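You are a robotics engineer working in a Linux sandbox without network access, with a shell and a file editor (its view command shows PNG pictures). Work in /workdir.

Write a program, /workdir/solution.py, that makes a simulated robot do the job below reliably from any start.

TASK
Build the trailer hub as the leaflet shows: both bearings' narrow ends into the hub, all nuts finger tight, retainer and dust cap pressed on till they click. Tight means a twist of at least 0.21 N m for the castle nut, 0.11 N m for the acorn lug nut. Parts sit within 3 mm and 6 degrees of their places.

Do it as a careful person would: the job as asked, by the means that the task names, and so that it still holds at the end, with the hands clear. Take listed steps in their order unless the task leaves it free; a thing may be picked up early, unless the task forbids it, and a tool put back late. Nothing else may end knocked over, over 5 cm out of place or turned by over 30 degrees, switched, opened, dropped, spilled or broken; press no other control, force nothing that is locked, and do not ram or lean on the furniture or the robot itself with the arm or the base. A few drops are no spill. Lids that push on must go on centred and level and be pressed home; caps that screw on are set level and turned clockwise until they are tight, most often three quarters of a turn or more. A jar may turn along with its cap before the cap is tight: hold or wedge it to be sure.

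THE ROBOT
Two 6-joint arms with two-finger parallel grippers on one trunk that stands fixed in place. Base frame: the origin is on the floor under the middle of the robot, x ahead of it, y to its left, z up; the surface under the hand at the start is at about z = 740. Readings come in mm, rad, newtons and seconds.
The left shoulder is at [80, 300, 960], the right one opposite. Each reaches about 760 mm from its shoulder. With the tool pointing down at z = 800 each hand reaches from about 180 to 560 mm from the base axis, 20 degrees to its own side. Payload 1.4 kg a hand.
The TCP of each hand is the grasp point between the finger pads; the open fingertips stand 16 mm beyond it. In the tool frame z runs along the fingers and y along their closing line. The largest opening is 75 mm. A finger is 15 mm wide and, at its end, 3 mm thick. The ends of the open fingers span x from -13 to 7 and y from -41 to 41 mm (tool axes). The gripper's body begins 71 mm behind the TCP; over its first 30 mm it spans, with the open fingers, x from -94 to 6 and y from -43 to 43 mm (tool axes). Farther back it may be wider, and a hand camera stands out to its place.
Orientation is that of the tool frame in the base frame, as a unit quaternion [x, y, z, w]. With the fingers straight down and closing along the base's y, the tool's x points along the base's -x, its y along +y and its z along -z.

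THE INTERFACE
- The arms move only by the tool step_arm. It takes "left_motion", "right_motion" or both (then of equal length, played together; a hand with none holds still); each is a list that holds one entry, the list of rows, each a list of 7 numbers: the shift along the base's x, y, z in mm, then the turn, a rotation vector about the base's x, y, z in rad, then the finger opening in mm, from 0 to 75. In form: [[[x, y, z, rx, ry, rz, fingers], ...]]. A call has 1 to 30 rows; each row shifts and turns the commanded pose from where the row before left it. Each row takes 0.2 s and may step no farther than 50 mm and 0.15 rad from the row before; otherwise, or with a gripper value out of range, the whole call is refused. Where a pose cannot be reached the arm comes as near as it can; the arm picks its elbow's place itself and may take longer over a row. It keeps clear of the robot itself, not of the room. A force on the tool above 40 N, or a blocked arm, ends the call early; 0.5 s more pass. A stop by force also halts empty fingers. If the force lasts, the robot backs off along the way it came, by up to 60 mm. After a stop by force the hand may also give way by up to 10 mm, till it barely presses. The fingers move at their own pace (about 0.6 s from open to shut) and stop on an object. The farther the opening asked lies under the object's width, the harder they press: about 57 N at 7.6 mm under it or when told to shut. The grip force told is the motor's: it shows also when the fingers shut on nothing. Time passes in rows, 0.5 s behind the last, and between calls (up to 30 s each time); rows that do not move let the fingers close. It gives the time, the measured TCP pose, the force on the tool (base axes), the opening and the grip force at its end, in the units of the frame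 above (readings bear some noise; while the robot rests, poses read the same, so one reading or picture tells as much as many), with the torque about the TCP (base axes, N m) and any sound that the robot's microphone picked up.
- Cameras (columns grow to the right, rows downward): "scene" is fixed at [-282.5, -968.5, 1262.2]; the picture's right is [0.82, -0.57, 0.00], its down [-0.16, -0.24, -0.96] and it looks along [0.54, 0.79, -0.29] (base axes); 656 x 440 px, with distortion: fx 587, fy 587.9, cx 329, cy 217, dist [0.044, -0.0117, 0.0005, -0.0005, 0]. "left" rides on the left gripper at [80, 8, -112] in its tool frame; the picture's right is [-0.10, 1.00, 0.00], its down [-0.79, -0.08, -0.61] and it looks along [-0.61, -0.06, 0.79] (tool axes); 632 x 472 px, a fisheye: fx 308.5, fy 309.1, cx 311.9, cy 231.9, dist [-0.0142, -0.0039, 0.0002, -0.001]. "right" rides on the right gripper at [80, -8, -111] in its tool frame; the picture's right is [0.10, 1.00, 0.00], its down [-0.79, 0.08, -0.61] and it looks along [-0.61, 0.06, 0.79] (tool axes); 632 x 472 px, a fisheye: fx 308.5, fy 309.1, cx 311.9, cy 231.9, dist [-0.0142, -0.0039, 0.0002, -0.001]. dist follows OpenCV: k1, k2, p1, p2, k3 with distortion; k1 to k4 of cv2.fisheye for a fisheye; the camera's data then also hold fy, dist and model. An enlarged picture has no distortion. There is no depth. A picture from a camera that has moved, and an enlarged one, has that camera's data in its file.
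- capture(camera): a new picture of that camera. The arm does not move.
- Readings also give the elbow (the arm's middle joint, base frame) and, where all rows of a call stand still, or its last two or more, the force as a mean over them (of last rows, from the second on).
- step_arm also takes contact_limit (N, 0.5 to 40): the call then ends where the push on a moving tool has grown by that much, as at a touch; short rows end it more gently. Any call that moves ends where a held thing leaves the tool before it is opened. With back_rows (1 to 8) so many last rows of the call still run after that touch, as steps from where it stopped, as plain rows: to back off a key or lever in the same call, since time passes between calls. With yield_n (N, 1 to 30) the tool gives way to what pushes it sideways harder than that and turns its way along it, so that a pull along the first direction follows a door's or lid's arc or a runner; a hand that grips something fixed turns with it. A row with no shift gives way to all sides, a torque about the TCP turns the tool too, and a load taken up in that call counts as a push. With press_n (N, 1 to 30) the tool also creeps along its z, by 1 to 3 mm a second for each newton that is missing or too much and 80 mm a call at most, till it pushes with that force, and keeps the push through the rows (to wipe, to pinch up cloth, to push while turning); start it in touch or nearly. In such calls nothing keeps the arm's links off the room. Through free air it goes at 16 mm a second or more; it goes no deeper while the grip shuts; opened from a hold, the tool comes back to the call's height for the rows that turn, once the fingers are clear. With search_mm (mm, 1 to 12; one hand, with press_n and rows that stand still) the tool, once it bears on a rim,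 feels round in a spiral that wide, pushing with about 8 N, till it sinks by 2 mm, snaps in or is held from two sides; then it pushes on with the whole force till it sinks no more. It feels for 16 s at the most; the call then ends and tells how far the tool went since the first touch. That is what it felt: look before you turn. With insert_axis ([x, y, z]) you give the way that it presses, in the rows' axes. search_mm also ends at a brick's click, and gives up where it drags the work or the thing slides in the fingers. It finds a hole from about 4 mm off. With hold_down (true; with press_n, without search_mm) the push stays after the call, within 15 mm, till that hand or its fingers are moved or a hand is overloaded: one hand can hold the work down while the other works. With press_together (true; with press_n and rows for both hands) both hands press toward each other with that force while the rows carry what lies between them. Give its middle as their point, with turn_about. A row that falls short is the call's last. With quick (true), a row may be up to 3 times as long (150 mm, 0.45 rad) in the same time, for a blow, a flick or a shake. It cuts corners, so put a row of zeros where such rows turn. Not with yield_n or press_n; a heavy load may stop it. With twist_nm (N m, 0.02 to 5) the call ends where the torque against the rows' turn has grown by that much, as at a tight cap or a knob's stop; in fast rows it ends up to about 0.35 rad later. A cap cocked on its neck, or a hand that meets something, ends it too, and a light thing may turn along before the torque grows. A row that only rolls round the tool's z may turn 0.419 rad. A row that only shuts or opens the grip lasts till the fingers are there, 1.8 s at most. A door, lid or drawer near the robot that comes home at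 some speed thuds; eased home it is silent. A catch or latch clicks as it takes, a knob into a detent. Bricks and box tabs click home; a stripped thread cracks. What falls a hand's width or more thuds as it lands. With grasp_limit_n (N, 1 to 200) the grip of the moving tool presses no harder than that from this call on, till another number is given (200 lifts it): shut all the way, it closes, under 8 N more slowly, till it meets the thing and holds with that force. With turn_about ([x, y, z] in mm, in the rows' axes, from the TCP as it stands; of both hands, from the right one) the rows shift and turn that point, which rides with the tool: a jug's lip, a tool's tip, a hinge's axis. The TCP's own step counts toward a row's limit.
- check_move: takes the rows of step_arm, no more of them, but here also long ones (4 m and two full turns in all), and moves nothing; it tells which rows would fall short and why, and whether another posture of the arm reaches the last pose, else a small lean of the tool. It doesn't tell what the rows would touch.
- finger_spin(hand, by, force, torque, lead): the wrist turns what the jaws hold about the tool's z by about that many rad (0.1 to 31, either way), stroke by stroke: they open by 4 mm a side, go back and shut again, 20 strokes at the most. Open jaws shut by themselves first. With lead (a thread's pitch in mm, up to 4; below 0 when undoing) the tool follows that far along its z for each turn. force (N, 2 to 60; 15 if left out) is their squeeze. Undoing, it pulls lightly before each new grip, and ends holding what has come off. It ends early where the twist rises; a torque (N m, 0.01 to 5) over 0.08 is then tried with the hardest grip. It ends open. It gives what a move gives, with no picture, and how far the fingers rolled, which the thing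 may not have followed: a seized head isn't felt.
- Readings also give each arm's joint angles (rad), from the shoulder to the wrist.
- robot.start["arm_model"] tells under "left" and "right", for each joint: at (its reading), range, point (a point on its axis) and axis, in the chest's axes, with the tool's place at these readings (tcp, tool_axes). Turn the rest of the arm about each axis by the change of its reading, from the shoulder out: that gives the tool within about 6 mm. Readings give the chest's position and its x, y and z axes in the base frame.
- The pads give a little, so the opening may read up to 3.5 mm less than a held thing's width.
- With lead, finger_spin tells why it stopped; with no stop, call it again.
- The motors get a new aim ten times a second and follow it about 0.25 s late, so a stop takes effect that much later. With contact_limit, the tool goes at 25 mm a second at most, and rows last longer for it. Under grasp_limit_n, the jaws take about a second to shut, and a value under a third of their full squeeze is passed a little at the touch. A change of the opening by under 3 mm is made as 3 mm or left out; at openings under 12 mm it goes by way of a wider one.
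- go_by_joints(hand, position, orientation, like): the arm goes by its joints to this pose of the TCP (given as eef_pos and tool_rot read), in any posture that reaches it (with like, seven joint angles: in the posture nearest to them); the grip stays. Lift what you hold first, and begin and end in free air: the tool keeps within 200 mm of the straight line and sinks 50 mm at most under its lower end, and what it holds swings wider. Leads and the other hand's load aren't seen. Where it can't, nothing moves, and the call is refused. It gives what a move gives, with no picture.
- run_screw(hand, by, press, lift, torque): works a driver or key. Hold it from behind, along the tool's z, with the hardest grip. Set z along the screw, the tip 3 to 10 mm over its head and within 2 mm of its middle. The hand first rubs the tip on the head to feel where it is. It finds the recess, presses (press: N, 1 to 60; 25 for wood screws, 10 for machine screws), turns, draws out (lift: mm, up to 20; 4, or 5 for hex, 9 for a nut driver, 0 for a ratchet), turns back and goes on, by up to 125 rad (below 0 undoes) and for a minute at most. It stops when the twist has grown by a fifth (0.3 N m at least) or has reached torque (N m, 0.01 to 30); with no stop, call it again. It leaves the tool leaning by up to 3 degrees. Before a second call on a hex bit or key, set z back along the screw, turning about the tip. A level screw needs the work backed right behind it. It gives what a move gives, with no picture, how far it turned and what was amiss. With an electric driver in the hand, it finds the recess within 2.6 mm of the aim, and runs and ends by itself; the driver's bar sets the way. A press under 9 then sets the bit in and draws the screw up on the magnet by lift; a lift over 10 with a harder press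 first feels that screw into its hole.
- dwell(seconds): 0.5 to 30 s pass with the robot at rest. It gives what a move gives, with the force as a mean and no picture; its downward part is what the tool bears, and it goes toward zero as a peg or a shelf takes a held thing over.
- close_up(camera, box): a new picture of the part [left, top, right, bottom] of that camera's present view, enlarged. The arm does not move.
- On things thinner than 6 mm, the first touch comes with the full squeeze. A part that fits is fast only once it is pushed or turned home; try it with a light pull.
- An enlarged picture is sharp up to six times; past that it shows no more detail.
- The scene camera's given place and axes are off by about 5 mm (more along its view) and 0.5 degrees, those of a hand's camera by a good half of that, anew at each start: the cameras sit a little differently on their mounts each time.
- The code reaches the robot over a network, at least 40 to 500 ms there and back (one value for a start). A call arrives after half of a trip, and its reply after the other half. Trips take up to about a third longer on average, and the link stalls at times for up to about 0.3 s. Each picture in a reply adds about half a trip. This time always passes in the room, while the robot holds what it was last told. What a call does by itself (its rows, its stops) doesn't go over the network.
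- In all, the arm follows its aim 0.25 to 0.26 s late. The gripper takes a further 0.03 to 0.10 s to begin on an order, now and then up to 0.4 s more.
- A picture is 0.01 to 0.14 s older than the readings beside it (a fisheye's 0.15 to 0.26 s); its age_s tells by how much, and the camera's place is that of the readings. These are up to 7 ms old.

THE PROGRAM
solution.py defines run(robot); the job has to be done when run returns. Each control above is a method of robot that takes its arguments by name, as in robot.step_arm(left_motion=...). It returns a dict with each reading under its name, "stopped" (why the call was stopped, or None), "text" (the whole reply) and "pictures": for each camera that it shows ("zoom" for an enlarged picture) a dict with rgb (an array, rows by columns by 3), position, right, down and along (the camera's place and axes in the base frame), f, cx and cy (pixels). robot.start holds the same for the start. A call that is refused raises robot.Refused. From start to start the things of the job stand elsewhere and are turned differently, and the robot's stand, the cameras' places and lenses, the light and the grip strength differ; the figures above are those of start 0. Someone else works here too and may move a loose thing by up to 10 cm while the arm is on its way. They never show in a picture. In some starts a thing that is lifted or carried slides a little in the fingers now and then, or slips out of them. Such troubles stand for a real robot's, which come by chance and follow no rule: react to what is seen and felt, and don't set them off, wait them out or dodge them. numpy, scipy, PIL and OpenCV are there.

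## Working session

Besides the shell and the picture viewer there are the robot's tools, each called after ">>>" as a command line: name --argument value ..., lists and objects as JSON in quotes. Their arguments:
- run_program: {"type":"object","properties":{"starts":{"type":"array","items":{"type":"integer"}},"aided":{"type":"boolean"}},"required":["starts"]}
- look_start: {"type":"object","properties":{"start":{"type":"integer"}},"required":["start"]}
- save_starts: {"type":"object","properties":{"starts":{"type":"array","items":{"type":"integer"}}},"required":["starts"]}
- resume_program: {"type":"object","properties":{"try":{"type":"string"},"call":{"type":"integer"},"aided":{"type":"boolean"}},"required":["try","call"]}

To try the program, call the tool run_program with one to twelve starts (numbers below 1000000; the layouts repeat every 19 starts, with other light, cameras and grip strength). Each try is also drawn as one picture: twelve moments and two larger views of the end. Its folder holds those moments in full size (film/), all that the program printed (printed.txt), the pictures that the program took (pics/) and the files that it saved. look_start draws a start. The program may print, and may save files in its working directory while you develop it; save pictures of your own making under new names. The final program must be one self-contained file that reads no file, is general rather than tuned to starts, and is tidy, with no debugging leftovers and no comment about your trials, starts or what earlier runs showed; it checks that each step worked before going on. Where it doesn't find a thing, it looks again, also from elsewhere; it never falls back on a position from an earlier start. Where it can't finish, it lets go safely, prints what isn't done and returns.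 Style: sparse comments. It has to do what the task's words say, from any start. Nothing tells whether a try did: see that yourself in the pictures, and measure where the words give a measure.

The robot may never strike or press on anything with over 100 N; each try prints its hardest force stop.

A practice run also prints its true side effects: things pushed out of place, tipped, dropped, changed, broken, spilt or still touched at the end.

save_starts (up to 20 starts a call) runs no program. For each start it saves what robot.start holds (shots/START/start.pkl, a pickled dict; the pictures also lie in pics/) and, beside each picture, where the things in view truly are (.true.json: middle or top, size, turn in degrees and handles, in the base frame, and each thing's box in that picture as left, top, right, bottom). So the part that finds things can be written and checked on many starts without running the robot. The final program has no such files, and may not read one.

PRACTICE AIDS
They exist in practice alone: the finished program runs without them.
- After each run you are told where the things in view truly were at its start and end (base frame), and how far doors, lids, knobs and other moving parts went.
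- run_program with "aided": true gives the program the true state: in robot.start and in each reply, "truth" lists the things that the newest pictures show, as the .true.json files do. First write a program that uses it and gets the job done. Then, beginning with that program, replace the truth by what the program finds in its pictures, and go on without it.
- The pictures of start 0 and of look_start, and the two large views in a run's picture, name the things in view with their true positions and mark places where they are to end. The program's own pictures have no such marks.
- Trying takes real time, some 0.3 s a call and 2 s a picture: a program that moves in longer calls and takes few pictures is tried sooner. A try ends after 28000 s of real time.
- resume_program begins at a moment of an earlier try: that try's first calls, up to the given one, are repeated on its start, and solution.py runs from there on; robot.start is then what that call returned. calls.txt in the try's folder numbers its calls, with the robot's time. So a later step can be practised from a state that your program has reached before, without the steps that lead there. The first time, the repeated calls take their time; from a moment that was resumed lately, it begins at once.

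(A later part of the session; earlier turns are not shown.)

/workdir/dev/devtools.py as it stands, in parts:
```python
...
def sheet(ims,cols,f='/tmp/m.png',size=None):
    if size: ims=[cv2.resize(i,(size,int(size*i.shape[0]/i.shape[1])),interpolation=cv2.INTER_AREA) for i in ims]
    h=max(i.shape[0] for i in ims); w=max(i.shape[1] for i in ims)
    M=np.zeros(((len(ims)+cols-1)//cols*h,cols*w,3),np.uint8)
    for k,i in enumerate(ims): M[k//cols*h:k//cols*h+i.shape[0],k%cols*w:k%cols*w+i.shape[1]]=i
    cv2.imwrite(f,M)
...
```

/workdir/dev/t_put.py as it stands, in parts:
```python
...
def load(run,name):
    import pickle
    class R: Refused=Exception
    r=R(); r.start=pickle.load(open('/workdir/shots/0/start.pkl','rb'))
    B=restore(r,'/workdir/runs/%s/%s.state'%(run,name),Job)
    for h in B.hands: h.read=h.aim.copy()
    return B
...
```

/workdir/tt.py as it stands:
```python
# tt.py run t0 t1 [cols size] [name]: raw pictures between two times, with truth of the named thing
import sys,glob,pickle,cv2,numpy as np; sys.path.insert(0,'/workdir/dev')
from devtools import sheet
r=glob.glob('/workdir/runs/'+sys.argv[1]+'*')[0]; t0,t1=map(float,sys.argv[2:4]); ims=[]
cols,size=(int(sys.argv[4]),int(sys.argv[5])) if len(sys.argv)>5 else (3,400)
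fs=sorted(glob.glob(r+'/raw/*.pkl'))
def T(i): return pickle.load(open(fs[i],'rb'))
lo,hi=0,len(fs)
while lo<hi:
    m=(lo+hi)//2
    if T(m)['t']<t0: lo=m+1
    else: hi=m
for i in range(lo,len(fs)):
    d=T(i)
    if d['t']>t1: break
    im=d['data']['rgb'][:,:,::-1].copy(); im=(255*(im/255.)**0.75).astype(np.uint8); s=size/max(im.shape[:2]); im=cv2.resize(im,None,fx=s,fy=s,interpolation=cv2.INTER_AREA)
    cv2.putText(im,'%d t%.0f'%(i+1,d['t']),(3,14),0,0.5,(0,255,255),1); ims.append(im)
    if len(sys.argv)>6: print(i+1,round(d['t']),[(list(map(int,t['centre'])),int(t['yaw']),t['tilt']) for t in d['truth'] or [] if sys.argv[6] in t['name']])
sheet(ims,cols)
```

```bash
cd /workdir; cat src/6b_survey.py
```

```text
# ---------------------------------------------------------------- looking round

GRID = np.dstack(np.meshgrid(np.arange(170, 800, 2.0), np.arange(-420, 700, 2.0), [TABLE + 8], indexing="ij"))
LOOKOUTS = [(330, -260), (570, -240), (450, -120), (330, -20), (570, 60), (330, 230), (570, 400), (330, 500)]
PARTS = [seal, inner, outer, hub, washer, castle, retainer, cap] + 5 * [lug]


def plan_view(hand, picture):
    """The table as seen from straight above, and where the picture shows it past the fingers."""
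    rgb, known = picture.sample(GRID, 2)
    ray = (GRID - picture.pose.p) @ picture.pose.R @ hand.mount.R.T
    return rgb, known & (ray[..., 0] > -0.53 * ray[..., 2])


def disc(size):
    return cv2.getStructuringElement(cv2.MORPH_ELLIPSE, (size, size))


def grown(mask, size):
    return cv2.dilate(mask.astype(np.uint8), disc(size)) > 0


def shrunk(mask, size):
    return ~grown(~mask, size)


def opened(mask, size):
    return grown(shrunk(mask, size), size)


def blobs(mask, least):
    count, labels, stats, _ = cv2.connectedComponentsWithStats(mask.astype(np.uint8))
    return [labels == k for k in sorted(range(1, count), key=lambda k: -stats[k, 4]) if stats[k, 4] >= least]


def hull_of(cells):
    corners = cv2.convexHull(np.clip(cells, -5000, 5000).round().astype(np.int32)[:, ::-1])
    return cv2.fillConvexPoly(np.zeros(GRID.shape[:2], np.uint8), corners, 1) > 0


def cell_of(points):
    return (points - GRID[0, 0])[..., :2] / 2


def on_ray(eye, points, height):
    return eye + (points - eye) * ((height - eye[2]) / np.minimum(points[..., 2:] - eye[2], -1))


def shadow(solids, eye):
    """The cells of the plan view that solids cover as seen from eye."""
    mask = np.zeros(GRID.shape[:2], bool)
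    for x, y, c, s, a, b, r, *heights in solids:
        rim = [(u + a * np.sign(u), v + b * np.sign(v)) for u, v in polygon(r + 0.01, 12, 0.1)]
        points = np.array([(x + c * u - s * v, y + s * u + c * v, z) for u, v in rim for z in heights])
        mask |= hull_of(cell_of(on_ray(eye, points, TABLE + 8)))
    return mask


def hues(rgb):
    """How much redder than blue, and how much greener than either."""
    r, g, b = np.moveaxis(np.log(rgb + 8.0), -1, 0)
    return r - b, g - np.maximum(r, b)


def green_plate(rgb, known):
    """About where the stand's plate lies, going by its near edge."""
    green = opened(known & (hues(rgb)[1] > 0.08) & (GRID[..., 1] > -200) & (GRID[..., 0] < 680), 5)
    for blob in blobs(grown(green, 21), 900):
        x, y, _ = GRID[blob & green].T
        return np.array([x.min() + 60, (y.min() + y.max()) / 2, TABLE])


def share_in_view(picture, thing):
    uv = picture.project(thing.pose @ outline_of(thing.kind.shape, thing.pose, picture.pose.p)[0])
    return ((uv > 0) & (uv < picture.rgb.shape[1::-1])).all(1).mean()


def axes_at(tilts, count):
    return [about(2, 2 * np.pi * k / count) @ about(1, tilt * DEGREE) @ Z
            for tilt in tilts for k in range(count if tilt % 180 else 1)]


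def ways_to_lie(kind, oddness):
    """The axes and spins of a part that lies plainly (0), leans on an edge (1) or has tumbled (2)."""
    if kind is lug:
        return [(axis, np.pi / 6 * (abs(axis[2]) < 0.9)) for axis in axes_at(([92], [0, 68, 114], [180, 45])[oddness], 24)]
    tumbled = [] if kind is outer else [90] if kind in (seal, inner, washer) else [90, 180]
    axes = axes_at(([0], [14, 29], tumbled)[oddness], (1, 8, 16)[oddness])
    return [(axis, spin * DEGREE) for axis in axes for spin in ((0, 15, 30, 45) if kind is castle else (0,))]


def evidence(patch, shape, pose, others):
    """By how many mm a shape's edges that show in the patch outweigh those that do not."""
    points, tangents = outline_of(shape, pose, patch.pose.p, others)
    if len(points) < 12:
        return -99.0
    uv, normal, _ = patch.project(pose @ points, tangents @ pose.R.T)
    g = patch.profiles(uv, normal, np.arange(-2, 2.1, 0.5))
    peak = g[:, 2:-2].max(1)
    apart = (uv[:, None] - uv) * patch.grain
    crowd = np.exp(-(apart ** 2).sum(2) / 18 - (apart * normal[:, None]).sum(2) ** 2 / 0.7).sum(1) / 7.5
    return float(((edginess(peak) * (peak >= 0.97 * g.max(1)) - 0.33) / crowd * patch.covers(uv)).sum())


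class Survey(Bench):
    def viewpoint(self, hand, point, distance, slant, heading):
        """The tool pose that shows a point from a distance, slant away from the vertical."""
        R = tool_axes(heading, slant - 13 * DEGREE)
        return Pose(point - distance * tool_axes(heading, slant)[:, 2] - R @ hand.mount.p, R)

    def usable(self, hand, pose):
        q = hand.inverse(pose)
        return ease(q) > 0.03 and self.room(hand, q)[0] > 25

    def overlook(self, hand, point, distance=400, aside=0.0, slant=0):
        """Bring the camera over a point, about as asked, and take in the whole view."""
        self.make_way(hand)
        point = np.array([*point[:2], TABLE + 10])
        ahead = bearing_of(point - shoulder(hand.side))
        views = itertools.product(range(220, 700, 40), range(12, 64, 6), np.arange(-5, 6) * 0.3)
        for far, tilt, turned in sorted(views, key=lambda v: abs(v[0] - distance) / 5 + abs(v[1] - slant) + 18 * abs(v[2] - aside)):
            pose = self.viewpoint(hand, point, far, tilt * DEGREE, ahead + turned)
            if self.usable(hand, pose):
                hand.opening = 75.0
                self.travel(hand, pose)
                return hand.look()
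        raise Trouble("no view of the table")

    def hand_for(self, point):
        return self.left if point[1] > -10 else self.right

    @staticmethod
    def screens(hand):
        """What hides a part of the view: the fingers and what they hold."""
        return [(fingers(hand.width), hand.pose)] + ([(hand.held.kind.shape, hand.part)] if hand.held else [])

    def tall(self, point, skip=None):
        """The things that may hide a point."""
        return [t for t in (self.stand, *self.mounted, *self.things) if t is not skip and np.linalg.norm(t.centre - point) < 260
                and (t.kind.height > 40 or (t.kind is cap and t in self.mounted))]

    @staticmethod
    def fix_camera(hand, pictures):
        """Find where the camera truly sits from the fingertips, which stay put while the table passes."""
        rgb = np.median([picture.rgb for picture in pictures], 0).astype(np.uint8)
        kind = Kind("fingers", fingers(75), 45, 10, grain=0.3)
        guesses = [Pose(unit(hand.mount.p) * depth) for depth in np.arange(-14, 14.1, 2)]
        pose, score = locate(Picture({**hand.lens, "rgb": rgb}, hand.mount), kind, guesses, 10, (5, 0.002), tries=5)
        log('camera', hand.name, pose.p, score)  #dev
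        hand.mount = pose.inv @ hand.mount

    def sight_landmark(self, hand, read, picture, thing, reach):
        """Look for the stand or the board in a picture, and note how it lay to the tool."""
        tool, ray = picture.pose @ hand.mount.inv, unit(thing.centre - picture.pose.p)
        guesses = [thing.pose.shifted(0.75 * depth * ray).turned(about(2, a))
                   for depth in np.arange(-reach, reach + 1, 8) for a in ((0, -0.06, 0.06) if reach > 20 else (0,))]
        pose, score = locate(picture, thing.kind, guesses, reach, (8, 0.04), [(fingers(75), tool)])
        log('  seen', thing.kind.name, hand.name, pose and pose.p - thing.pose.p, score)  #dev
        if score > 0.45:
            self.sightings.append((hand, read, thing, tool.inv @ pose))
            self.calibrate(hand)
        return score > 0.45

    def calibrate(self, hand):
        """Fit an arm's joint offsets to its sightings; the left arm's also fix the places of what it saw."""
        sightings = [sighting[1:] for sighting in self.sightings if sighting[0] is hand]
        loose = [thing for thing in (self.stand, self.board) if thing and hand is self.left]
        start = np.concatenate([np.zeros(9), *([*t.pose.p[:2], bearing_of(t.pose.R[:, 0])] for t in loose)])
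        doubt = np.array([0.006] * 3 + [0.05] * 3 + [3] * 3 + [100] * 3 * len(loose))

        def apply(x):
            # However the wrist is askew, the readings place the fingertips well near the home posture.
            hand.offsets, hand.shift = x[:6], x[6:9] + forward(hand.side, HOME).p - forward(hand.side, HOME + x[:6]).p
            for thing, (px, py, yaw) in zip(loose, x[9:].reshape(-1, 3)):
                thing.pose = Pose([px, py, TABLE], about(2, yaw))

        def misfit(x):
            apply(x)
            parts = [(x - start) / doubt]
            for read, thing, seen in sightings:
                pose, middle = hand.forward(read + x[:6]) @ seen, thing.kind.middle * Z
                blur = np.linalg.norm(seen.p - hand.mount.p) / 200
                parts += [(pose @ middle - thing.centre) / blur, rotvec(pose.R @ thing.pose.R.T) / blur / 0.004]
            return np.concatenate(parts)

        fit = least_squares(misfit, start, loss="soft_l1", x_scale=[0.01] * 6 + [3] * 3 + [3, 3, 0.01] * len(loose))
        apply(fit.x)
        log('calibrate', hand.name, np.degrees(fit.x[:6]), fit.x[6:], 'rms', np.sqrt((fit.fun[len(start):].reshape(-1, 6) ** 2).mean(0)))  #dev

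    def find_stand(self, hand):
        points = [self.stand.pose.p if self.stand else (480, 200), (440, 80), (470, 330), (560, 200), (370, 200)] * 3
        for _ in range(15):
            point = points.pop(0)
            plate = green_plate(*plan_view(hand, self.overlook(hand, point)))
            if plate is not None and np.linalg.norm(plate[:2] - point[:2]) > 70:
                points.insert(0, plate)
            elif plate is not None:
                if hand is self.left:
                    self.stand = Thing(stand, Pose(plate))
                if self.sight_landmark(hand, hand.read, hand.look((plate + 70 * Z, 165)), self.stand, 64):
                    return
        raise Trouble("cannot find the stand")

    def study_stand(self, hand, count):
        """Look at the stand from postures as unlike as can be."""
        chance, seen = self.random, [hand.q]
        for _ in range(count):
            poses = (self.viewpoint(hand, self.stand.centre, chance.uniform(230, 330 if hand is self.left else 600),
                                    chance.uniform(18, 60) * DEGREE, chance.uniform(-1.8, 1.8)) for _ in range(300))
            poses = list(itertools.islice((pose for pose in poses if self.usable(hand, pose)), 20))
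            with contextlib.suppress(Trouble):
                self.travel(hand, max(poses, default=hand.pose, key=lambda pose: min(
                    np.linalg.norm((hand.inverse(pose) - q) * [1, 2, 2, 1, 1, 0.4]) for q in seen)))
                picture = hand.look((self.stand.centre, 135))
                if self.sight_landmark(hand, hand.read, picture, self.stand, 32 if len(seen) < 3 else 16):
                    seen.append(hand.q)

    def get_bearings(self):
        """Find the stand, the board and the table's edges, and how the arms and their cameras truly sit."""
        views = []
        for point in LOOKOUTS:
            hand = self.hand_for(point)
            picture = self.overlook(hand, point)
            views.append((hand, hand.read, picture))
        for hand, count in ((self.left, 6), (self.right, 2)):
            self.fix_camera(hand, [picture for who, _, picture in views if who is hand])
            self.find_stand(hand)
            self.study_stand(hand, count)
        lookouts = views[:]
        self.find_board(views)
        for (hand, read, picture), thing in itertools.product(lookouts, filter(None, (self.board, self.stand))):
            picture.pose = hand.forward(read + hand.offsets) @ hand.mount
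            if share_in_view(picture, thing) > 0.6 and np.linalg.norm(thing.centre - picture.pose.p) < 560:
                self.sight_landmark(hand, read, picture, thing, 24)
        self.chart(*self.mosaic(views))

    def mosaic(self, views):
        """How much warmer in colour than the mat each cell is, by the steepest view of it, and which were seen."""
        warmth, steepest = np.zeros(GRID.shape[:2]), np.full(GRID.shape[:2], 0.45)
        for hand, read, picture in views:
            picture.pose = hand.forward(read + hand.offsets) @ hand.mount
            rgb, known = plan_view(hand, picture)
            steep = known * -unit(GRID - picture.pose.p)[..., 2]
            warm = hues(rgb)[0]
            warmth = np.where(steep > steepest, warm - np.percentile(warm[known], 15), warmth)
            steepest = np.maximum(steepest, steep)
        return warmth, steepest > 0.45

    def find_board(self, views):
        wood = opened(self.mosaic(views)[0] > 0.62, 25)
        for blob in blobs(wood, 5000)[:1]:
            (x, y), _, yaw = cv2.minAreaRect(GRID[blob][:, :2].astype(np.float32))
            self.board = Thing(board, Pose([x, y, TABLE], about(2, ((yaw + 45) % 90 - 135) * DEGREE)))
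            for hand in self.hands:
                for point in (self.board.centre, self.board.centre + 30 * X):
                    picture = self.overlook(hand, point, 440, self.random.uniform(-0.5, 0.5))
                    views.append((hand, hand.read, picture))
                    self.sight_landmark(hand, hand.read, picture, self.board, 32)

    def chart(self, warmth, known):
        """Mark out the mat and the leaflet, and see where the hub lies."""
        mat = opened(known & (warmth < 0.2), 9)
        self.mat = hull_of(np.argwhere(np.any(blobs(mat, 3000), 0)))
        overhead = np.array([400, 0, 1e5])
        grey = known & ~mat & ~shadow([s for t in (self.stand, self.board) if t for s in t.solids()], overhead)
        depth = cv2.distanceTransform((grey & self.mat).astype(np.uint8), cv2.DIST_L2, 5) * (GRID[..., 0] < 660)
        peaks = np.argwhere((depth == cv2.dilate(depth, disc(61))) & (depth > 15))
        for i, j in sorted(peaks, key=lambda peak: peak[0] / 10 - depth[tuple(peak)])[:4]:
            if self.find_hub(GRID[i, j]):
                grey &= np.linalg.norm((GRID - self.things[-1].centre)[..., :2], axis=-1) > 100
                break
        self.unknown = []
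        for blob in blobs(opened(grey & grown(self.mat, 41) & (GRID[..., 0] > 560) & (abs(GRID[..., 1] - 170) < 480), 31), 2000)[:1]:
            front = np.array([GRID[column.argmax(), j] for j, column in enumerate(blob.T) if column.any()])
            lines = [(about(2, a), front @ about(2, a)) for a in np.arange(-25, 26) * DEGREE]
            R, local = max(lines, key=lambda line: (line[1][:, 0] < np.percentile(line[1][:, 0], 10) + 6).sum())
            foot = local[local[:, 0] < np.percentile(local[:, 0], 10) + 14]
            x, y, half = np.median(foot[:, 0]) - 5, (foot[0, 1] + foot[-1, 1]) / 2, 445 - min(np.ptp(foot[:, 1]), 420) / 2
            self.unknown = [solid(R @ [x + 100 + 14 * k, y, TABLE], 0, 40 * k + 40, (100 - 14 * k, half), bearing_of(R[:, 0]))
                            for k in range(7)]
            log('leaflet', R @ [x + 100, y, 0], bearing_of(R[:, 0]) / DEGREE, half)  #dev

    def find_hub(self, point):
        hand = self.hand_for(point)
        try:
            picture = self.overlook(hand, point)
        except Trouble:
            return False
        guesses = hub.spins(Pose([*point[:2], self.ground(point)]))
        pose, score = locate(picture, hub, guesses, 70, (8, 0.06), self.screens(hand))
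        if score > 0.3:
            picture = hand.look((pose @ (45 * Z), 110))
            pose, score = locate(picture, hub, hub.spins(pose), 10, (6, 0.06), self.screens(hand))
        log('hub?', point, pose and pose.p, score)  #dev
        if score > 0.5:
            self.things.append(self.grounded(Thing(hub, pose), picture.pose.p))
        return score > 0.5

    def grounded(self, thing, eye):
        """Slide a thing along its line of sight till it rests on what is under it."""
        centre, axis = thing.centre, thing.pose.axis
        for level in (Z, -Z):
            if angle(axis, level) < (5 if self.uneven(centre, thing.kind.span) else 12) * DEGREE:
                thing.pose, axis = thing.pose.turned(swing(axis, level), centre), level
        kind, downhill = thing.kind, unit(axis * [1, 1, 0]) * np.sign(axis[2])
        if kind is lug:
            feet = [-14 * downhill] if abs(axis[2]) > 0.15 else [-9 * axis, 9 * axis] if abs(axis[2]) < 0.6 else [0]
        else:
            feet = [0.8 * kind.radius * downhill * (abs(axis[2]) > 0.6)]
        height = max(self.ground(centre + foot) for foot in feet) + kind.rise(axis)
        if abs(height - centre[2]) < 16:
            thing.pose = thing.pose.shifted(on_ray(eye, centre, height) - centre)
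        return thing

    def oddities(self, hand, picture, passed):
        """The cells in good view whose colour is not that of the mat, the board, the plate or a known thing."""
        rgb, known = plan_view(hand, picture)
        eye, (warmth, green) = picture.pose.p, hues(rgb)
        plate, wood = (shadow(t.solids()[:1] if t else [], eye) for t in (self.stand, self.board))
        hidden = shadow(self.stand.solids()[1:] + self.unknown + [s for t in self.things + self.mounted for s in t.solids()], eye)
        known &= shrunk(self.mat, 13) & ~grown(hidden, 7) & (unit(GRID - eye)[..., 2] < -0.62) & ~passed
        bare = known & ~plate & ~wood
        if bare.sum() < 200:
            return known & False
        warmth -= np.median(warmth[bare])
        plain = (((warmth < 0.16) & ~shrunk(plate | wood, 9)) | ((green > 0.03) & grown(plate, 9))
                 | ((warmth > 0.56) & (warmth < 1.2) & grown(wood, 9)))
        rim = grown(plate | wood, 9) & ~shrunk(plate | wood, 9)
        return known & (opened(~plain, 5) | (opened(~plain, 3) & ~rim) | ((green > 0.08) & ~grown(plate, 9)))

    def identify(self, hand, picture, spot, kinds):
        """The part, of some kinds, that a picture shows near a spot of the plan view, and the evidence for it."""
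        eye, floor, fits = picture.pose.p, self.ground(spot), [(0.0, None)]
        others = self.screens(hand) + [(t.kind.shape, t.pose) for t in self.tall(spot)]
        patches = {gain: [Patch(picture, spot, 52, grain, gain) for grain in (0.7, 0.3)] for gain in {k.gain for k in kinds}}

        def attempt(kind, guesses, reach, count, doubt):
            coarse, fine = patches[kind.gain]
            hits = [hit for guess in guesses for hit in search(coarse, kind.shape, guess, reach, others[:1])]
            for _, prior in sorted(hits, key=lambda hit: -hit[0])[:count]:
                pose = refine(coarse, kind.shape, prior, prior, (3, 0.1), others, (4, 3, 2, 2))
                pose = refine(fine, kind.shape, pose, prior, (3, 0.1), others, (4, 3, 2))
                fits.append((evidence(fine, kind.shape, pose, others) - doubt, Thing(kind, pose)))
                self.debug.append((round(fits[-1][0]), kind.name, oddness))  #dev
            return max(fits, key=lambda fit: fit[0])

        for oddness, enough in enumerate((70, 45, 35)):
            for kind in kinds:
                guesses = [kind.posed(on_ray(eye, spot, floor + kind.rise(axis) - 4 * (oddness == 1)), axis, spin)
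                           for axis, spin in ways_to_lie(kind, oddness)]
                weight, thing = attempt(kind, guesses, 20, 6 if kind is lug else 3, 6 * (oddness > 0))
            if weight > enough and (oddness or not self.uneven(thing.centre, thing.kind.span)):
                break
        if thing and thing.kind is lug:
            heading = bearing_of(thing.pose.axis)
            guesses = [lug.posed(thing.centre, about(2, heading + a) @ [1, 0, -0.04], spin)
                       for a in (-0.15, 0, 0.15, 3, 3.14, 3.3) for spin in (np.pi / 6, 0)]
            weight, thing = attempt(lug, guesses, 8, 8, 0)
        if thing: trace(thing.kind.name, patches[thing.kind.gain][1], [(thing.kind.shape, thing.pose, others)], weight)  #dev
        return weight, thing

    def lacking(self, known=None):
        """The kinds of part that are not among some things, or all that are known; a bearing may lie either way up."""
        count = collections.Counter(inner if kind is outer else kind for kind in PARTS)
        count.subtract(inner if t.kind is outer else t.kind for t in (self.things + self.mounted if known is None else known))
        return [kind for kind in dict.fromkeys(PARTS) if count[inner if kind is outer else kind] > 0]

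    def take_fix(self, hand, picture):
        """Make the hand's reckoning agree with the nearest landmark in a whole view."""
        for thing in sorted(filter(None, (self.board, self.hub or self.stand)), key=lambda t: np.linalg.norm(t.centre - picture.pose.p)):
            if share_in_view(picture, thing) > 0.55:
                pose, score = locate(picture, thing.kind, [thing.pose], 24, (5, 0.015), self.screens(hand), tries=2)
                if score > 0.5:
                    hand.register(pose @ (thing.kind.middle * Z), thing.centre)
                    log('  fix', thing.kind.name, pose @ (thing.kind.middle * Z) - thing.centre, score)  #dev
                    picture.pose = hand.eye
                    return

    def scan(self, hand, picture):
        """Name whatever unknown things a whole view shows."""
        self.take_fix(hand, picture)
        passed, kinds = np.zeros(GRID.shape[:2], bool), [kind for kind in self.lacking(self.mounted) if kind is not hub]
        for _ in range(14):
            found = blobs(shrunk(grown(self.oddities(hand, picture, passed), 9), 9), 40)
            if not found or not self.lacking():
                return
            cells = GRID[found[0]]
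            far = cells[np.linalg.norm(cells - cells.mean(0), axis=1).argmax()]
            spot = cells[np.linalg.norm(cells - far, axis=1) < 68].mean(0)
            weight, thing = self.identify(hand, hand.look((spot, 60)), spot, kinds)
            sure = thing and weight > (55 if thing.kind not in self.lacking() else 30 if thing.kind is lug else 45)
            if sure:
                thing.evidence = weight
                self.note(self.grounded(thing, picture.pose.p))
            passed |= np.linalg.norm(GRID - spot, axis=-1) < (8 if sure else 26)

    def scan_flange(self, hand):
        """Look for what may have fallen on the hub's flange."""
        picture = hand.look((np.array([*self.hub.pose.p[:2], FLANGE]), 105))
        for x, y in polygon(50, 11):
            if self.lacking():
                weight, thing = self.identify(hand, picture, np.array([x, y, 0]) + [*self.hub.pose.p[:2], FLANGE + 8], self.lacking())
                if weight > 45 and all(np.linalg.norm(t.centre - thing.centre) > 19 for t in self.mounted):
                    thing.evidence = weight
                    self.note(self.grounded(thing, picture.pose.p))

    def note(self, thing):
        """Keep a thing in mind, unless there is better evidence for its spot; it may have been moved there."""
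        log('found', thing.kind.name, thing.centre, 'tilt', angle(thing.pose.axis, Z) / DEGREE, thing.evidence)  #dev
        rivals = [t for t in self.things if np.linalg.norm(thing.centre - t.centre) < 0.35 * (thing.kind.width + t.kind.width)]
        if all(thing.evidence > t.evidence for t in rivals):
            single = thing.kind not in (inner, outer, lug)
            self.things = [t for t in self.things if t not in rivals and not (single and t.kind is thing.kind)] + [thing]

    def survey(self, first=()):
        """Look over the table, from ever other sides, till every part is accounted for."""
        chance = self.random
        views = [(point, 330, aside, 0) for point in first for aside in np.roll([0, -0.9, 0.9], max(self.setbacks - 1, 0))]
        views += [(point, 400, 0, 0) for point in LOOKOUTS]
        for _ in range(2):
            views += [(self.stand.centre + [30, 0, 0], 320, aside, 30) for aside in (-1.5, 1.5, 0)]
            views += [(point + chance.uniform(-60, 60, 2), 350, chance.uniform(-1.2, 1.2), 25) for point in np.array(LOOKOUTS)]
        for point, distance, aside, slant in views:
            if not self.lacking():
                break
            hand = self.hand_for(point)
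            with contextlib.suppress(Trouble):
                if hub in self.lacking():
                    self.find_hub(np.array([*point[:2], TABLE]))
                self.scan(hand, self.overlook(hand, point, distance, aside, slant))
                if self.hub and self.lacking() and slant == 30:
                    self.scan_flange(hand)
```

```bash
cd /workdir; grep -v "settle\|travel" runs/056_start110/log.txt | awk '$1<215' | cut -c1-170 | head -70
```

```text
  42.7 camera left [0.23 1.42 2.83] 0.64
  49.7   seen stand left [  3.94  -1.4  -10.8 ] 0.78
  49.7 calibrate left [ 0.   -0.02 -0.03 -3.22 -0.33  0.09] [ -0.01   0.01   3.21 448.54  97.52  -0.04] rms [0.   0.   0.56 0.02 0.12 0.  ]
  54.8   seen stand left [ 2.51  0.58 -1.12] 0.73
  54.8 calibrate left [ 0.    0.05  0.   -3.28 -0.26  1.15] [ -0.    -0.     3.87 449.49  97.91  -0.02] rms [0.48 0.23 0.27 0.23 0.45 0.3 ]
  62.7   seen stand left [ 0.66  1.6  -0.37] 0.79
  62.7 calibrate left [ 0.    0.02  0.   -3.17  0.07  1.66] [ -0.    -0.     4.09 450.58  99.88  -0.01] rms [0.49 0.42 0.19 0.1  0.38 0.28]
  69.0   seen stand left [ 0.38  1.48 -1.51] 0.74
  69.0 calibrate left [ 0.    0.03 -0.01 -3.08  0.06  1.81] [  0.    -0.     4.65 450.31 100.53  -0.  ] rms [0.45 0.48 0.36 0.14 0.36 0.24]
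  74.6   seen stand left [ 0.47 -1.84  0.42] 0.75
  74.6 calibrate left [ 0.    0.02  0.03 -3.08  0.01  1.71] [  0.     0.     4.62 450.31 100.09  -0.01] rms [0.42 0.56 0.33 0.11 0.38 0.26]
  78.2   seen stand left [1.35 1.36 1.27] 0.71
  78.2 calibrate left [ 0.    0.07  0.02 -3.17 -0.03  1.66] [ -0.     0.     4.3  450.53 100.06  -0.01] rms [0.46 0.62 0.38 0.18 0.37 0.24]
  86.0   seen stand left [-1.22  1.43 -1.81] 0.73
  86.0 calibrate left [ 0.    0.02  0.02 -3.13 -0.1   1.53] [  0.    -0.     4.53 450.25 100.2   -0.01] rms [0.44 0.63 0.44 0.2  0.43 0.28]
  86.0 camera right [-3.8  -0.72  0.13] 0.62
  97.3   seen stand right [15.09 11.14  6.64] 0.76
  97.3 calibrate right [ 0.02  0.02  0.03  2.75 -2.08 -2.13] [ 0.12 -0.04  2.73] rms [0.03 0.01 0.49 0.29 0.41 0.14]
 102.9   seen stand right [ 2.59 -0.01 -3.5 ] 0.66
 102.9 calibrate right [ 0.01  0.07  0.01  2.6  -2.08 -2.27] [-0.9  -0.52  3.31] rms [0.85 0.18 0.55 0.56 0.66 0.14]
 110.7   seen stand right [-0.27  1.86  4.33] 0.72
 110.7 calibrate right [-0.37  0.18  0.01  2.73 -2.49 -2.55] [-0.97 -0.37  2.6 ] rms [0.67 0.09 1.09 0.66 0.71 0.62]
 127.5   seen board left [0.8  0.22 3.87] 0.78
 127.5 calibrate left [ 0.    0.06  0.01 -3.14 -0.07  1.5 ] [  -0.     -0.      4.33  450.28  100.22   -0.01  421.98 -156.71   -1.59] rms [0.41 0.59 0.75 0.31 0.52 0.26]
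 130.6   seen board left [0.7  2.04 1.68] 0.72
 130.6 calibrate left [ 0.    0.08 -0.   -3.13 -0.03  1.47] [  -0.     -0.      4.19  450.37  100.32   -0.01  422.62 -155.48   -1.59] rms [0.4  0.6  0.77 0.53 0.6  0.32]
 141.8   seen board right [ 0.11 -1.93 -2.88] 0.71
 141.8 calibrate right [-0.57  0.13  0.    2.64 -2.7  -2.51] [-1.35 -0.63  3.07] rms [0.58 0.26 0.85 1.22 0.92 0.81]
 144.2   seen board right [ 0.57 -2.18 -2.22] 0.71
 144.2 calibrate right [-0.69  0.05 -0.01  2.61 -2.84 -2.42] [-1.63 -0.82  3.21] rms [0.52 0.39 0.8  1.4  1.09 0.73]
 144.2   seen board right [-2.62 -1.92 -1.3 ] 0.77
 144.2 calibrate right [-0.76 -0.02 -0.03  2.55 -2.99 -2.37] [-1.33 -1.29  2.98] rms [0.61 0.45 0.71 1.55 1.11 0.66]
 144.2   seen stand right [-1.18 -0.96 -2.68] 0.56
 144.2 calibrate right [-0.8  -0.02 -0.04  2.54 -3.01 -2.37] [-1.38 -1.26  3.14] rms [0.57 0.48 0.71 1.52 1.03 0.6 ]
 144.2   seen board right [ 2.35 -1.32 -1.1 ] 0.66
 144.2 calibrate right [-0.85 -0.11 -0.06  2.62 -3.04 -2.35] [-1.8  -0.98  3.35] rms [0.64 0.47 0.7  1.49 1.01 0.53]
 144.2   seen stand right [ 4.41  0.68 -2.92] 0.59
 144.2 calibrate right [-0.85 -0.13 -0.07  2.68 -3.04 -2.44] [-1.91 -0.82  3.7 ] rms [0.76 0.43 0.76 1.39 0.98 0.6 ]
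 144.2   seen board right [-0.12  1.05 -0.31] 0.70
 144.2 calibrate right [-0.85 -0.16 -0.08  2.68 -2.97 -2.39] [-2.2  -0.78  3.76] rms [0.74 0.45 0.8  1.36 1.06 0.7 ]
 144.2   seen stand right [ 0.37  3.27 -2.6 ] 0.53
 144.2 calibrate right [-0.84 -0.2  -0.08  2.7  -2.95 -2.38] [-2.3  -0.88  3.95] rms [0.7  0.52 0.85 1.35 0.98 0.67]
 144.2   seen board right [ 1.52  0.96 -0.11] 0.72
 144.2 calibrate right [-0.79 -0.17 -0.07  2.71 -2.91 -2.28] [-2.32 -0.77  4.06] rms [0.7  0.5  0.83 1.33 1.02 0.66]
 144.2   seen stand right [2.25 0.38 1.08] 0.51
 144.2 calibrate right [-0.75 -0.14 -0.06  2.7  -2.9  -2.28] [-2.29 -0.72  4.03] rms [0.71 0.48 0.8  1.25 1.01 0.67]
 144.2   seen board left [-1.6  -0.44 -1.13] 0.75
 144.2 calibrate left [-0.    0.09 -0.01 -3.14 -0.02  1.5 ] [   0.      0.      4.27  450.38  100.3    -0.01  422.2  -155.72   -1.59] rms [0.42 0.58 0.75 0.54 0.56 0.3 ]
 144.2   seen stand left [-3.16  0.04 -4.38] 0.52
 144.2 calibrate left [-0.    0.16  0.01 -3.24 -0.02  1.53] [  -0.      0.      4.39  450.29  100.18   -0.01  422.34 -156.05   -1.59] rms [0.51 0.58 0.88 0.52 0.53 0.3 ]
 158.2 hub? [510. 360. 748.] [485.66 357.37 719.78] 0.22
 158.2 leaflet [762.21  70.67   0.  ] 10.00 235.00
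 167.1 hub? [ 330. -260.  740.] [ 325.6 -238.7  739.6] 0.11
 168.6   fix board [-0.27 -3.24 -0.58] 0.75
 168.6 found lug nut [379.51   3.66 750.74] tilt 92.98 113.95
 168.6 found lug nut [332.02  89.   750.74] tilt 93.00 90.46
 168.6 found outer bearing [ 347.62 -228.98  757.3 ] tilt 0.00 149.22
 168.6 found lug nut [ 275.7  -223.13  751.15] tilt 94.39 103.65
 168.6 found inner bearing [311.42 -41.97 757.3 ] tilt 0.00 156.44
 168.6 found washer [ 432.55 -239.91  759.45] tilt 0.00 118.45
 168.6 found lug nut [ 462.42 -322.13  750.55] tilt 92.34 78.30
 179.6 hub? [ 570. -240.  740.] [ 600.75 -159.35  766.83] 0.06
 181.1   fix board [1.88 0.45 1.06] 0.67
 181.1 found lug nut [583.84 -25.9  750.51] tilt 92.19 108.16
 181.1 found castle nut [512.52  16.98 753.59] tilt 25.45 120.18
 181.1 found grease seal [583.16 122.63 744.8 ] tilt 0.00 217.93
 192.9 hub? [ 450. -120.  740.] [467.14 -82.73 770.18] 0.07
 194.4   fix board [ 1.41 -0.76  0.55] 0.69
 194.4 found dust cap [310.78 230.56 758.  ] tilt 0.00 209.25
 194.4 found retainer [ 332.5  -162.71  757.3 ] tilt 0.00 108.47
```

```bash
cd /workdir; grep "hub?" runs/056_start110/log.txt | awk '{print $NF}' | sort -n | tail -5; grep "hub?" runs/056_*/log.txt | grep -v start110 | cut -c1-120 | head -20; cat src/3_pictures.py; grep -n "HUB\b" -A12 src/2_shapes.py | head -40; cat raw.sh; python3 - <<'EOF'
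import pickle,glob
for f in sorted(glob.glob('runs/056_start110/raw/*.pkl'))[18:30]:
    d=pickle.load(open(f,'rb')); print(f[-7:],d['t'],d['side'],d['data']['rgb'].shape)
EOF
```

```text
0.28
0.29
0.29
0.29
0.31
runs/056_start101/log.txt: 157.1 hub? [538. 416. 748.] [517.05 407.34 740.44] 0.87
runs/056_start102/log.txt: 155.2 hub? [568. 454. 748.] [558.   435.75 720.71] 0.26
runs/056_start102/log.txt: 165.3 hub? [ 330. -260.  740.] [ 348.82 -178.68  752.35] 0.07
runs/056_start102/log.txt: 174.6 hub? [ 570. -240.  740.] [ 539.03 -168.73  724.75] 0.05
runs/056_start102/log.txt: 185.3 hub? [ 450. -120.  740.] [ 380.4  -135.04  721.69] 0.11
runs/056_start102/log.txt: 192.3 hub? [330. -20. 740.] [ 356.24 -101.94  721.2 ] 0.08
runs/056_start102/log.txt: 206.0 hub? [570.  60. 740.] [608.47  19.76 798.48] 0.11
runs/056_start102/log.txt: 215.7 hub? [330. 230. 740.] [395.51 225.17 767.37] 0.08
runs/056_start102/log.txt: 227.4 hub? [570. 400. 740.] [556.63 453.52 722.57] 0.30
runs/056_start102/log.txt: 255.5 hub? [330. 500. 740.] [355.49 484.05 736.05] 0.12
runs/056_start102/log.txt: 270.7 hub? [531.88 200.57 740.  ] [501.19 186.94 730.51] 0.14
runs/056_start102/log.txt: 278.9 hub? [531.88 200.57 740.  ] [500.98 205.91 731.42] 0.16
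runs/056_start102/log.txt: 287.8 hub? [531.88 200.57 740.  ] [500.89 202.86 726.8 ] 0.11
runs/056_start102/log.txt: 323.6 hub? [ 324.77 -303.95  740.  ] [ 262.77 -379.46  711.62] 0.06
runs/056_start102/log.txt: 334.5 hub? [ 608.82 -274.98  740.  ] [ 590.89 -354.72  725.14] 0.04
runs/056_start102/log.txt: 342.3 hub? [ 402.63 -168.58  740.  ] [ 302.61 -134.42  732.28] 0.09
runs/056_start102/log.txt: 349.3 hub? [338.44 -41.72 740.  ] [ 364.93 -110.81  726.78] 0.07
runs/056_start102/log.txt: 366.4 hub? [582.93 102.74 740.  ] [603.27  21.89 785.62] 0.12
runs/056_start102/log.txt: 380.2 hub? [283.57 208.97 740.  ] [310.02 202.02 741.16] 0.07
runs/056_start102/log.txt: 410.3 hub? [553.9 368.7 740. ] [543.51 443.77 740.27] 0.86
# ---------------------------------------------------------------- pictures

class Picture:
    """A picture with its camera at pose (x right, y down, z along the view)."""

    def __init__(self, data, pose):
        self.rgb, self.pose = np.ascontiguousarray(data["rgb"]), pose
        self.f = np.array([data["f"], data.get("fy", data["f"])])
        self.centre = np.array([data["cx"], data["cy"]])
        self.dist = data["dist"] if data.get("model") == "fisheye" else None

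    def project(self, points):
        v = self.pose.inv @ points
        if self.dist is None:
            return self.centre + self.f * v[..., :2] / np.maximum(v[..., 2:], 1e-3)
        r = np.hypot(v[..., 0], v[..., 1]) + 1e-9
        t = np.arctan2(r, v[..., 2])
        k = self.dist
        t = np.where(t < 1.05, t * (1 + t * t * (k[0] + t * t * (k[1] + t * t * (k[2] + t * t * k[3])))), 9)
        return self.centre + self.f * v[..., :2] * (t / r)[..., None]

    def sample(self, points, grain):
        """The colours at an array of points about grain mm apart, and where they are known."""
        uv = self.project(points).astype(np.float32)
        shrink = grain * self.f[0] / np.linalg.norm(points[len(points) // 2, points.shape[1] // 2] - self.pose.p)
        rgb = cv2.GaussianBlur(self.rgb, (0, 0), 0.45 * shrink) if shrink > 1.3 else self.rgb
        known = ((uv > 1) & (uv < np.array(rgb.shape[1::-1]) - 2)).all(-1)
        return cv2.remap(rgb, uv, None, cv2.INTER_LINEAR, borderMode=cv2.BORDER_REPLICATE), known


class Patch:
    """The part of a picture round a point, seen squarely, at grain mm a pixel."""

    def __init__(self, picture, point, half, grain, gain=1.0):
        eye = picture.pose.p
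        self.pose = Pose(eye, swing(picture.pose.axis, point - eye) @ picture.pose.R)
        distance = np.linalg.norm(point - eye)
        self.grain, self.f, self.half = grain, distance / grain, int(half / grain)
        u, v = np.meshgrid(*2 * [np.arange(-self.half, self.half + 1) * grain])
        self.rgb, self.known = picture.sample(self.pose @ np.dstack([u, v, 0 * u + distance]), grain)
        tone = cv2.GaussianBlur(np.log(self.rgb.astype(np.float32) + 20), (0, 0), 0.8)
        gx, gy = (cv2.Sobel(tone, -1, i, 1 - i, scale=1 / 8) for i in (1, 0))
        self.tensor = np.dstack([(a * b).sum(2) for a, b in ((gx, gx), (gx, gy), (gy, gy))])
        self.tensor *= self.known[..., None] * np.float32(gain ** 2)

    def project(self, points, tangents):
        v, t = self.pose.inv @ points, tangents @ self.pose.R
        xy = v[:, :2] / v[:, 2:]
        along = unit(t[:, :2] - xy * t[:, 2:])
        return self.half + self.f * xy, np.c_[-along[:, 1], along[:, 0]], v

    def covers(self, uv):
        i = np.clip(uv.round().astype(int), 0, 2 * self.half)
        return self.known[i[:, 1], i[:, 0]] & (abs(uv - self.half).max(1) < self.half - 1)

    @staticmethod
    def across(tensor, nx, ny):
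        xx, xy, yy = np.moveaxis(tensor, -1, 0)
        energy = xx * nx * nx + 2 * xy * nx * ny + yy * ny * ny
        return np.sqrt(np.maximum(energy - 4 * (xx + yy - energy), 0))

    def profiles(self, uv, normal, offsets):
        at = (uv[:, None] + normal[:, None] * offsets[:, None]).astype(np.float32)
        return self.across(cv2.remap(self.tensor, at, None, cv2.INTER_LINEAR), normal[:, :1], normal[:, 1:])

    def responses(self):
        if not hasattr(self, "maps"):
            t = np.arange(12) * np.pi / 12
            self.maps = np.array([cv2.GaussianBlur(edginess(self.across(self.tensor, np.cos(a), np.sin(a)), 0.05),
                                                   (0, 0), 0.8) for a in t], np.float32)
        return self.maps


def edginess(strength, half=0.03):
    return strength ** 2 / (strength ** 2 + half ** 2)


def search(patch, shape, pose, reach, others=(), count=1, samples=150):
    """Slide a shape across the patch by up to reach mm; gives the best (score, pose) pairs."""
    points, tangents = outline_of(shape, pose, patch.pose.p, others)
    if len(points) < 12:
        return []
    pick = np.linspace(0, len(points) - 1, min(samples, len(points))).astype(int)
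    uv, normal, _ = patch.project(pose @ points[pick], tangents[pick] @ pose.R.T)
    n = max(1, int(reach / patch.grain))
    bins = np.round(np.arctan2(normal[:, 1], normal[:, 0]) / np.pi * 12).astype(int) % 12
    maps, total = patch.responses(), np.zeros((2 * n + 1, 2 * n + 1), np.float32)
    for (u, v), b in zip(uv.round().astype(int).tolist(), bins):
        u0, v0 = max(0, n - u), max(0, n - v)
        part = maps[b, max(0, v - n):max(0, v + n + 1), max(0, u - n):max(0, u + n + 1)]
        total[v0:v0 + part.shape[0], u0:u0 + part.shape[1]] += part
    peaks = np.argwhere(total == cv2.dilate(total, np.ones((5, 5))))
    peaks = peaks[np.argsort(-total[tuple(peaks.T)])[:count]]
    scale = (patch.pose.inv @ pose.p)[2] / patch.f
    return [(total[v, u] / len(pick), pose.shifted(patch.pose.R @ [u - n, v - n, 0] * scale)) for v, u in peaks]


def refine(patch, shape, pose, prior, slack, others=(), reaches=(5, 4, 3, 2, 2)):
    """Pull a shape's edges onto those of the patch, held to prior within slack (mm, rad)."""
    stiff = np.repeat(1 / np.array(slack, float) ** 2, 3)
    points, tangents = outline_of(shape, pose, patch.pose.p, others)
    if len(points) < 12:
        return pose
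    for reach in reaches:
        uv, normal, v = patch.project(pose @ points, tangents @ pose.R.T)
        offsets = np.arange(-reach - 1, reach + 1.1, 0.5)
        g = patch.profiles(uv, normal, offsets)
        left, mid, right = g[:, :-2], g[:, 1:-1], g[:, 2:]
        shift = offsets[1:-1] + 0.25 * (left - right) / np.minimum(left - 2 * mid + right, -1e-9)
        worth = edginess(mid) * ((mid > left) & (mid >= right))
        shift = np.where(worth > 0, shift, 99)
        push = patch.f / v[:, 2:] * np.c_[normal, -(normal * v[:, :2]).sum(1) / v[:, 2]] @ patch.pose.R.T
        J = np.c_[push, np.cross(points @ pose.R.T, push)]
        off = np.r_[pose.p - prior.p, rotvec(pose.R @ prior.R.T)]
        step = np.zeros(6)
        for width in (0.7 * reach, 0.5 * reach, 0.4 * reach):
            w = worth * np.exp(-0.5 * ((shift - (J @ step)[:, None]) / width) ** 2)
            w /= (w.sum(1, keepdims=True) + 0.15) * (2 * width) ** 2
            step = np.linalg.solve(J.T * w.sum(1) @ J + np.diag(stiff), J.T @ (w * shift).sum(1) - stiff * off)
        pose = Pose(pose.p + step[:3], turn(step[3:]) @ pose.R)
    return pose


def match(patch, shape, pose, others=()):
    """The share of a shape's visible edges that lie on edges of the patch, and their number."""
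    points, tangents = outline_of(shape, pose, patch.pose.p, others)
    uv, normal, _ = patch.project(pose @ points, tangents @ pose.R.T)
    inside = patch.covers(uv)
    if inside.sum() < 12:
        return 0.0, 0
    g = patch.profiles(uv[inside], normal[inside], np.arange(-2, 2.1, 0.5))
    peak = g[:, 2:-2].max(1)
    return float((edginess(peak) * (peak >= g.max(1) * 0.97)).mean()), int(inside.sum())


def locate(picture, kind, guesses, reach, slack, others=(), tries=3):
    """The pose near one of the guesses at which a kind of thing best fits the picture, and how well."""
    middle = kind.middle * Z
    coarse = Patch(picture, guesses[0] @ middle, kind.span + reach + 4, 2.4 * kind.grain, kind.gain)
    hits = [(score, pose, guess) for guess in guesses
            for score, pose in search(coarse, kind.shape, guess, reach, others, count=2)]
    best, fine = (None, 0.0), None
    for _, pose, guess in sorted(hits, key=lambda hit: -hit[0])[:tries]:
        prior = Pose(pose.p, guess.R)
        pose = refine(coarse, kind.shape, pose, prior, slack, others, (4, 3, 2, 2))
        if fine is None or np.linalg.norm(pose.p - anchor) > 4:
            fine, anchor = Patch(picture, pose @ middle, kind.span + 8, kind.grain, kind.gain), pose.p
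        pose = refine(fine, kind.shape, pose, prior, slack, others, (4, 3, 2))
        score = match(fine, kind.shape, pose, others)[0]
        if score > best[1]:
            best = pose, score
            shown = fine  #dev
    if best[0] is not None: trace(kind.name, shown, [(kind.shape, best[0], others)], best[1])  #dev
    return best


152:HUB = [Lathe([(14.6, 0), (29, 0), (29, 44.2), (72, 44.2), (72, 52.3), (28.9, 52.3), (28.9, 60.8), (28.9, 75),
153-              (25, 74.9), (25, 68.5), (22, 68.5), (22, 60.2), (14.6, 60.2), (14.6, 0)], faint=(0, 2, 5), step=2.5),
154-       *(Lathe([(6.1, 52.4), (6.1, 69.5), (5.1, 70.5), (0, 70.5)], at=stud[:2], faint=(1, 2)) for stud in STUDS)]
155-STAND = [prism(rectangle(60, 75), 9.9, 10, step=4), prism(rectangle(60, 75), 0, 9.9, drawn=False),
156-         prism(rectangle(22, 22), 10, 46, drawn=False), prism(rectangle(38.35, 38.35), 48.2, 48.4, step=4),
157-         Lathe([(23.1, 52), (23.1, 57.2), (19.1, 57.4), (19.1, 67.8), (12.35, 68), (12.35, 130.9), (9.35, 130.9),
158-                (9.35, 148.3), (8.5, 149.3), (0, 149.3)], faint=(0, 7)),
159-         *(Lathe([(5.1, 14.6), (0, 14.6)], at=xy, step=3) for xy in rectangle(49.3, 64.3))]
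160-PEGS = [(x, 85) for x in range(-100, 101, 50)]
161-BOARD = [prism(rectangle(130, 120), 9.9, 10, step=6), prism(rectangle(130, 120), 0, 9.9, drawn=False),
162-         *(Lathe([(5.6, 10), (5.6, 18), (0, 18)], at=xy, step=1.5) for xy in PEGS)]
163-
164-
#!/bin/bash
# raw.sh run cols size n n n
python3 - "$@" <<'P'
import sys,glob,cv2,pickle,numpy as np; sys.path.insert(0,'/workdir/dev')
from devtools import sheet
r=glob.glob('/workdir/runs/'+sys.argv[1]+'*')[0]; fs=sorted(glob.glob(r+'/raw/*.pkl'))
if len(sys.argv)>4: fs=[fs[int(k)-(int(k)>0)] for k in sys.argv[4:]]
ims=[]
for f in fs:
    d=pickle.load(open(f,'rb')); im=(255*(d['data']['rgb'][:,:,::-1]/255.)**.75).astype(np.uint8).copy(); cv2.putText(im,'%s t%.0f'%(f[-7:-4],d['t']),(5,25),0,0.8,(0,255,255),2); ims.append(im)
sheet(ims,int(sys.argv[2]),size=int(sys.argv[3]))
P
019.pkl 97.3 -1 (632, 632, 3)
020.pkl 102.9 -1 (632, 632, 3)
021.pkl 110.7 -1 (632, 632, 3)
022.pkl 127.5 1 (472, 632, 3)
023.pkl 130.6 1 (472, 632, 3)
024.pkl 141.8 -1 (472, 632, 3)
025.pkl 144.2 -1 (472, 632, 3)
026.pkl 158.2 1 (472, 632, 3)
027.pkl 167.1 -1 (472, 632, 3)
028.pkl 168.6 -1 (472, 632, 3)
029.pkl 168.6 -1 (632, 632, 3)
030.pkl 168.6 -1 (632, 632, 3)
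```

```bash
cd /workdir; cat dev/tt.py | head -20; ls runs/056_start110/tr | grep hub | head -3; python3 - <<'EOF'
import sys,glob,cv2,pickle,numpy as np; sys.path.insert(0,'/workdir/dev')
from devtools import sheet
ims=[]
for r in ('110','102'):
    d=pickle.load(open('runs/056_start%s/raw/026.pkl'%r,'rb')); ims.append(cv2.resize(d['data']['rgb'][:,:,::-1],(500,374)))
    ims.append(cv2.resize(cv2.imread(sorted(glob.glob('runs/056_start%s/tr/*hub*'%r))[0]),(374,374)))
sheet(ims,2)
EOF
```

```text
027_hub.jpg
028_hub.jpg
037_hub.jpgcat: dev/tt.py: No such file or directory
```

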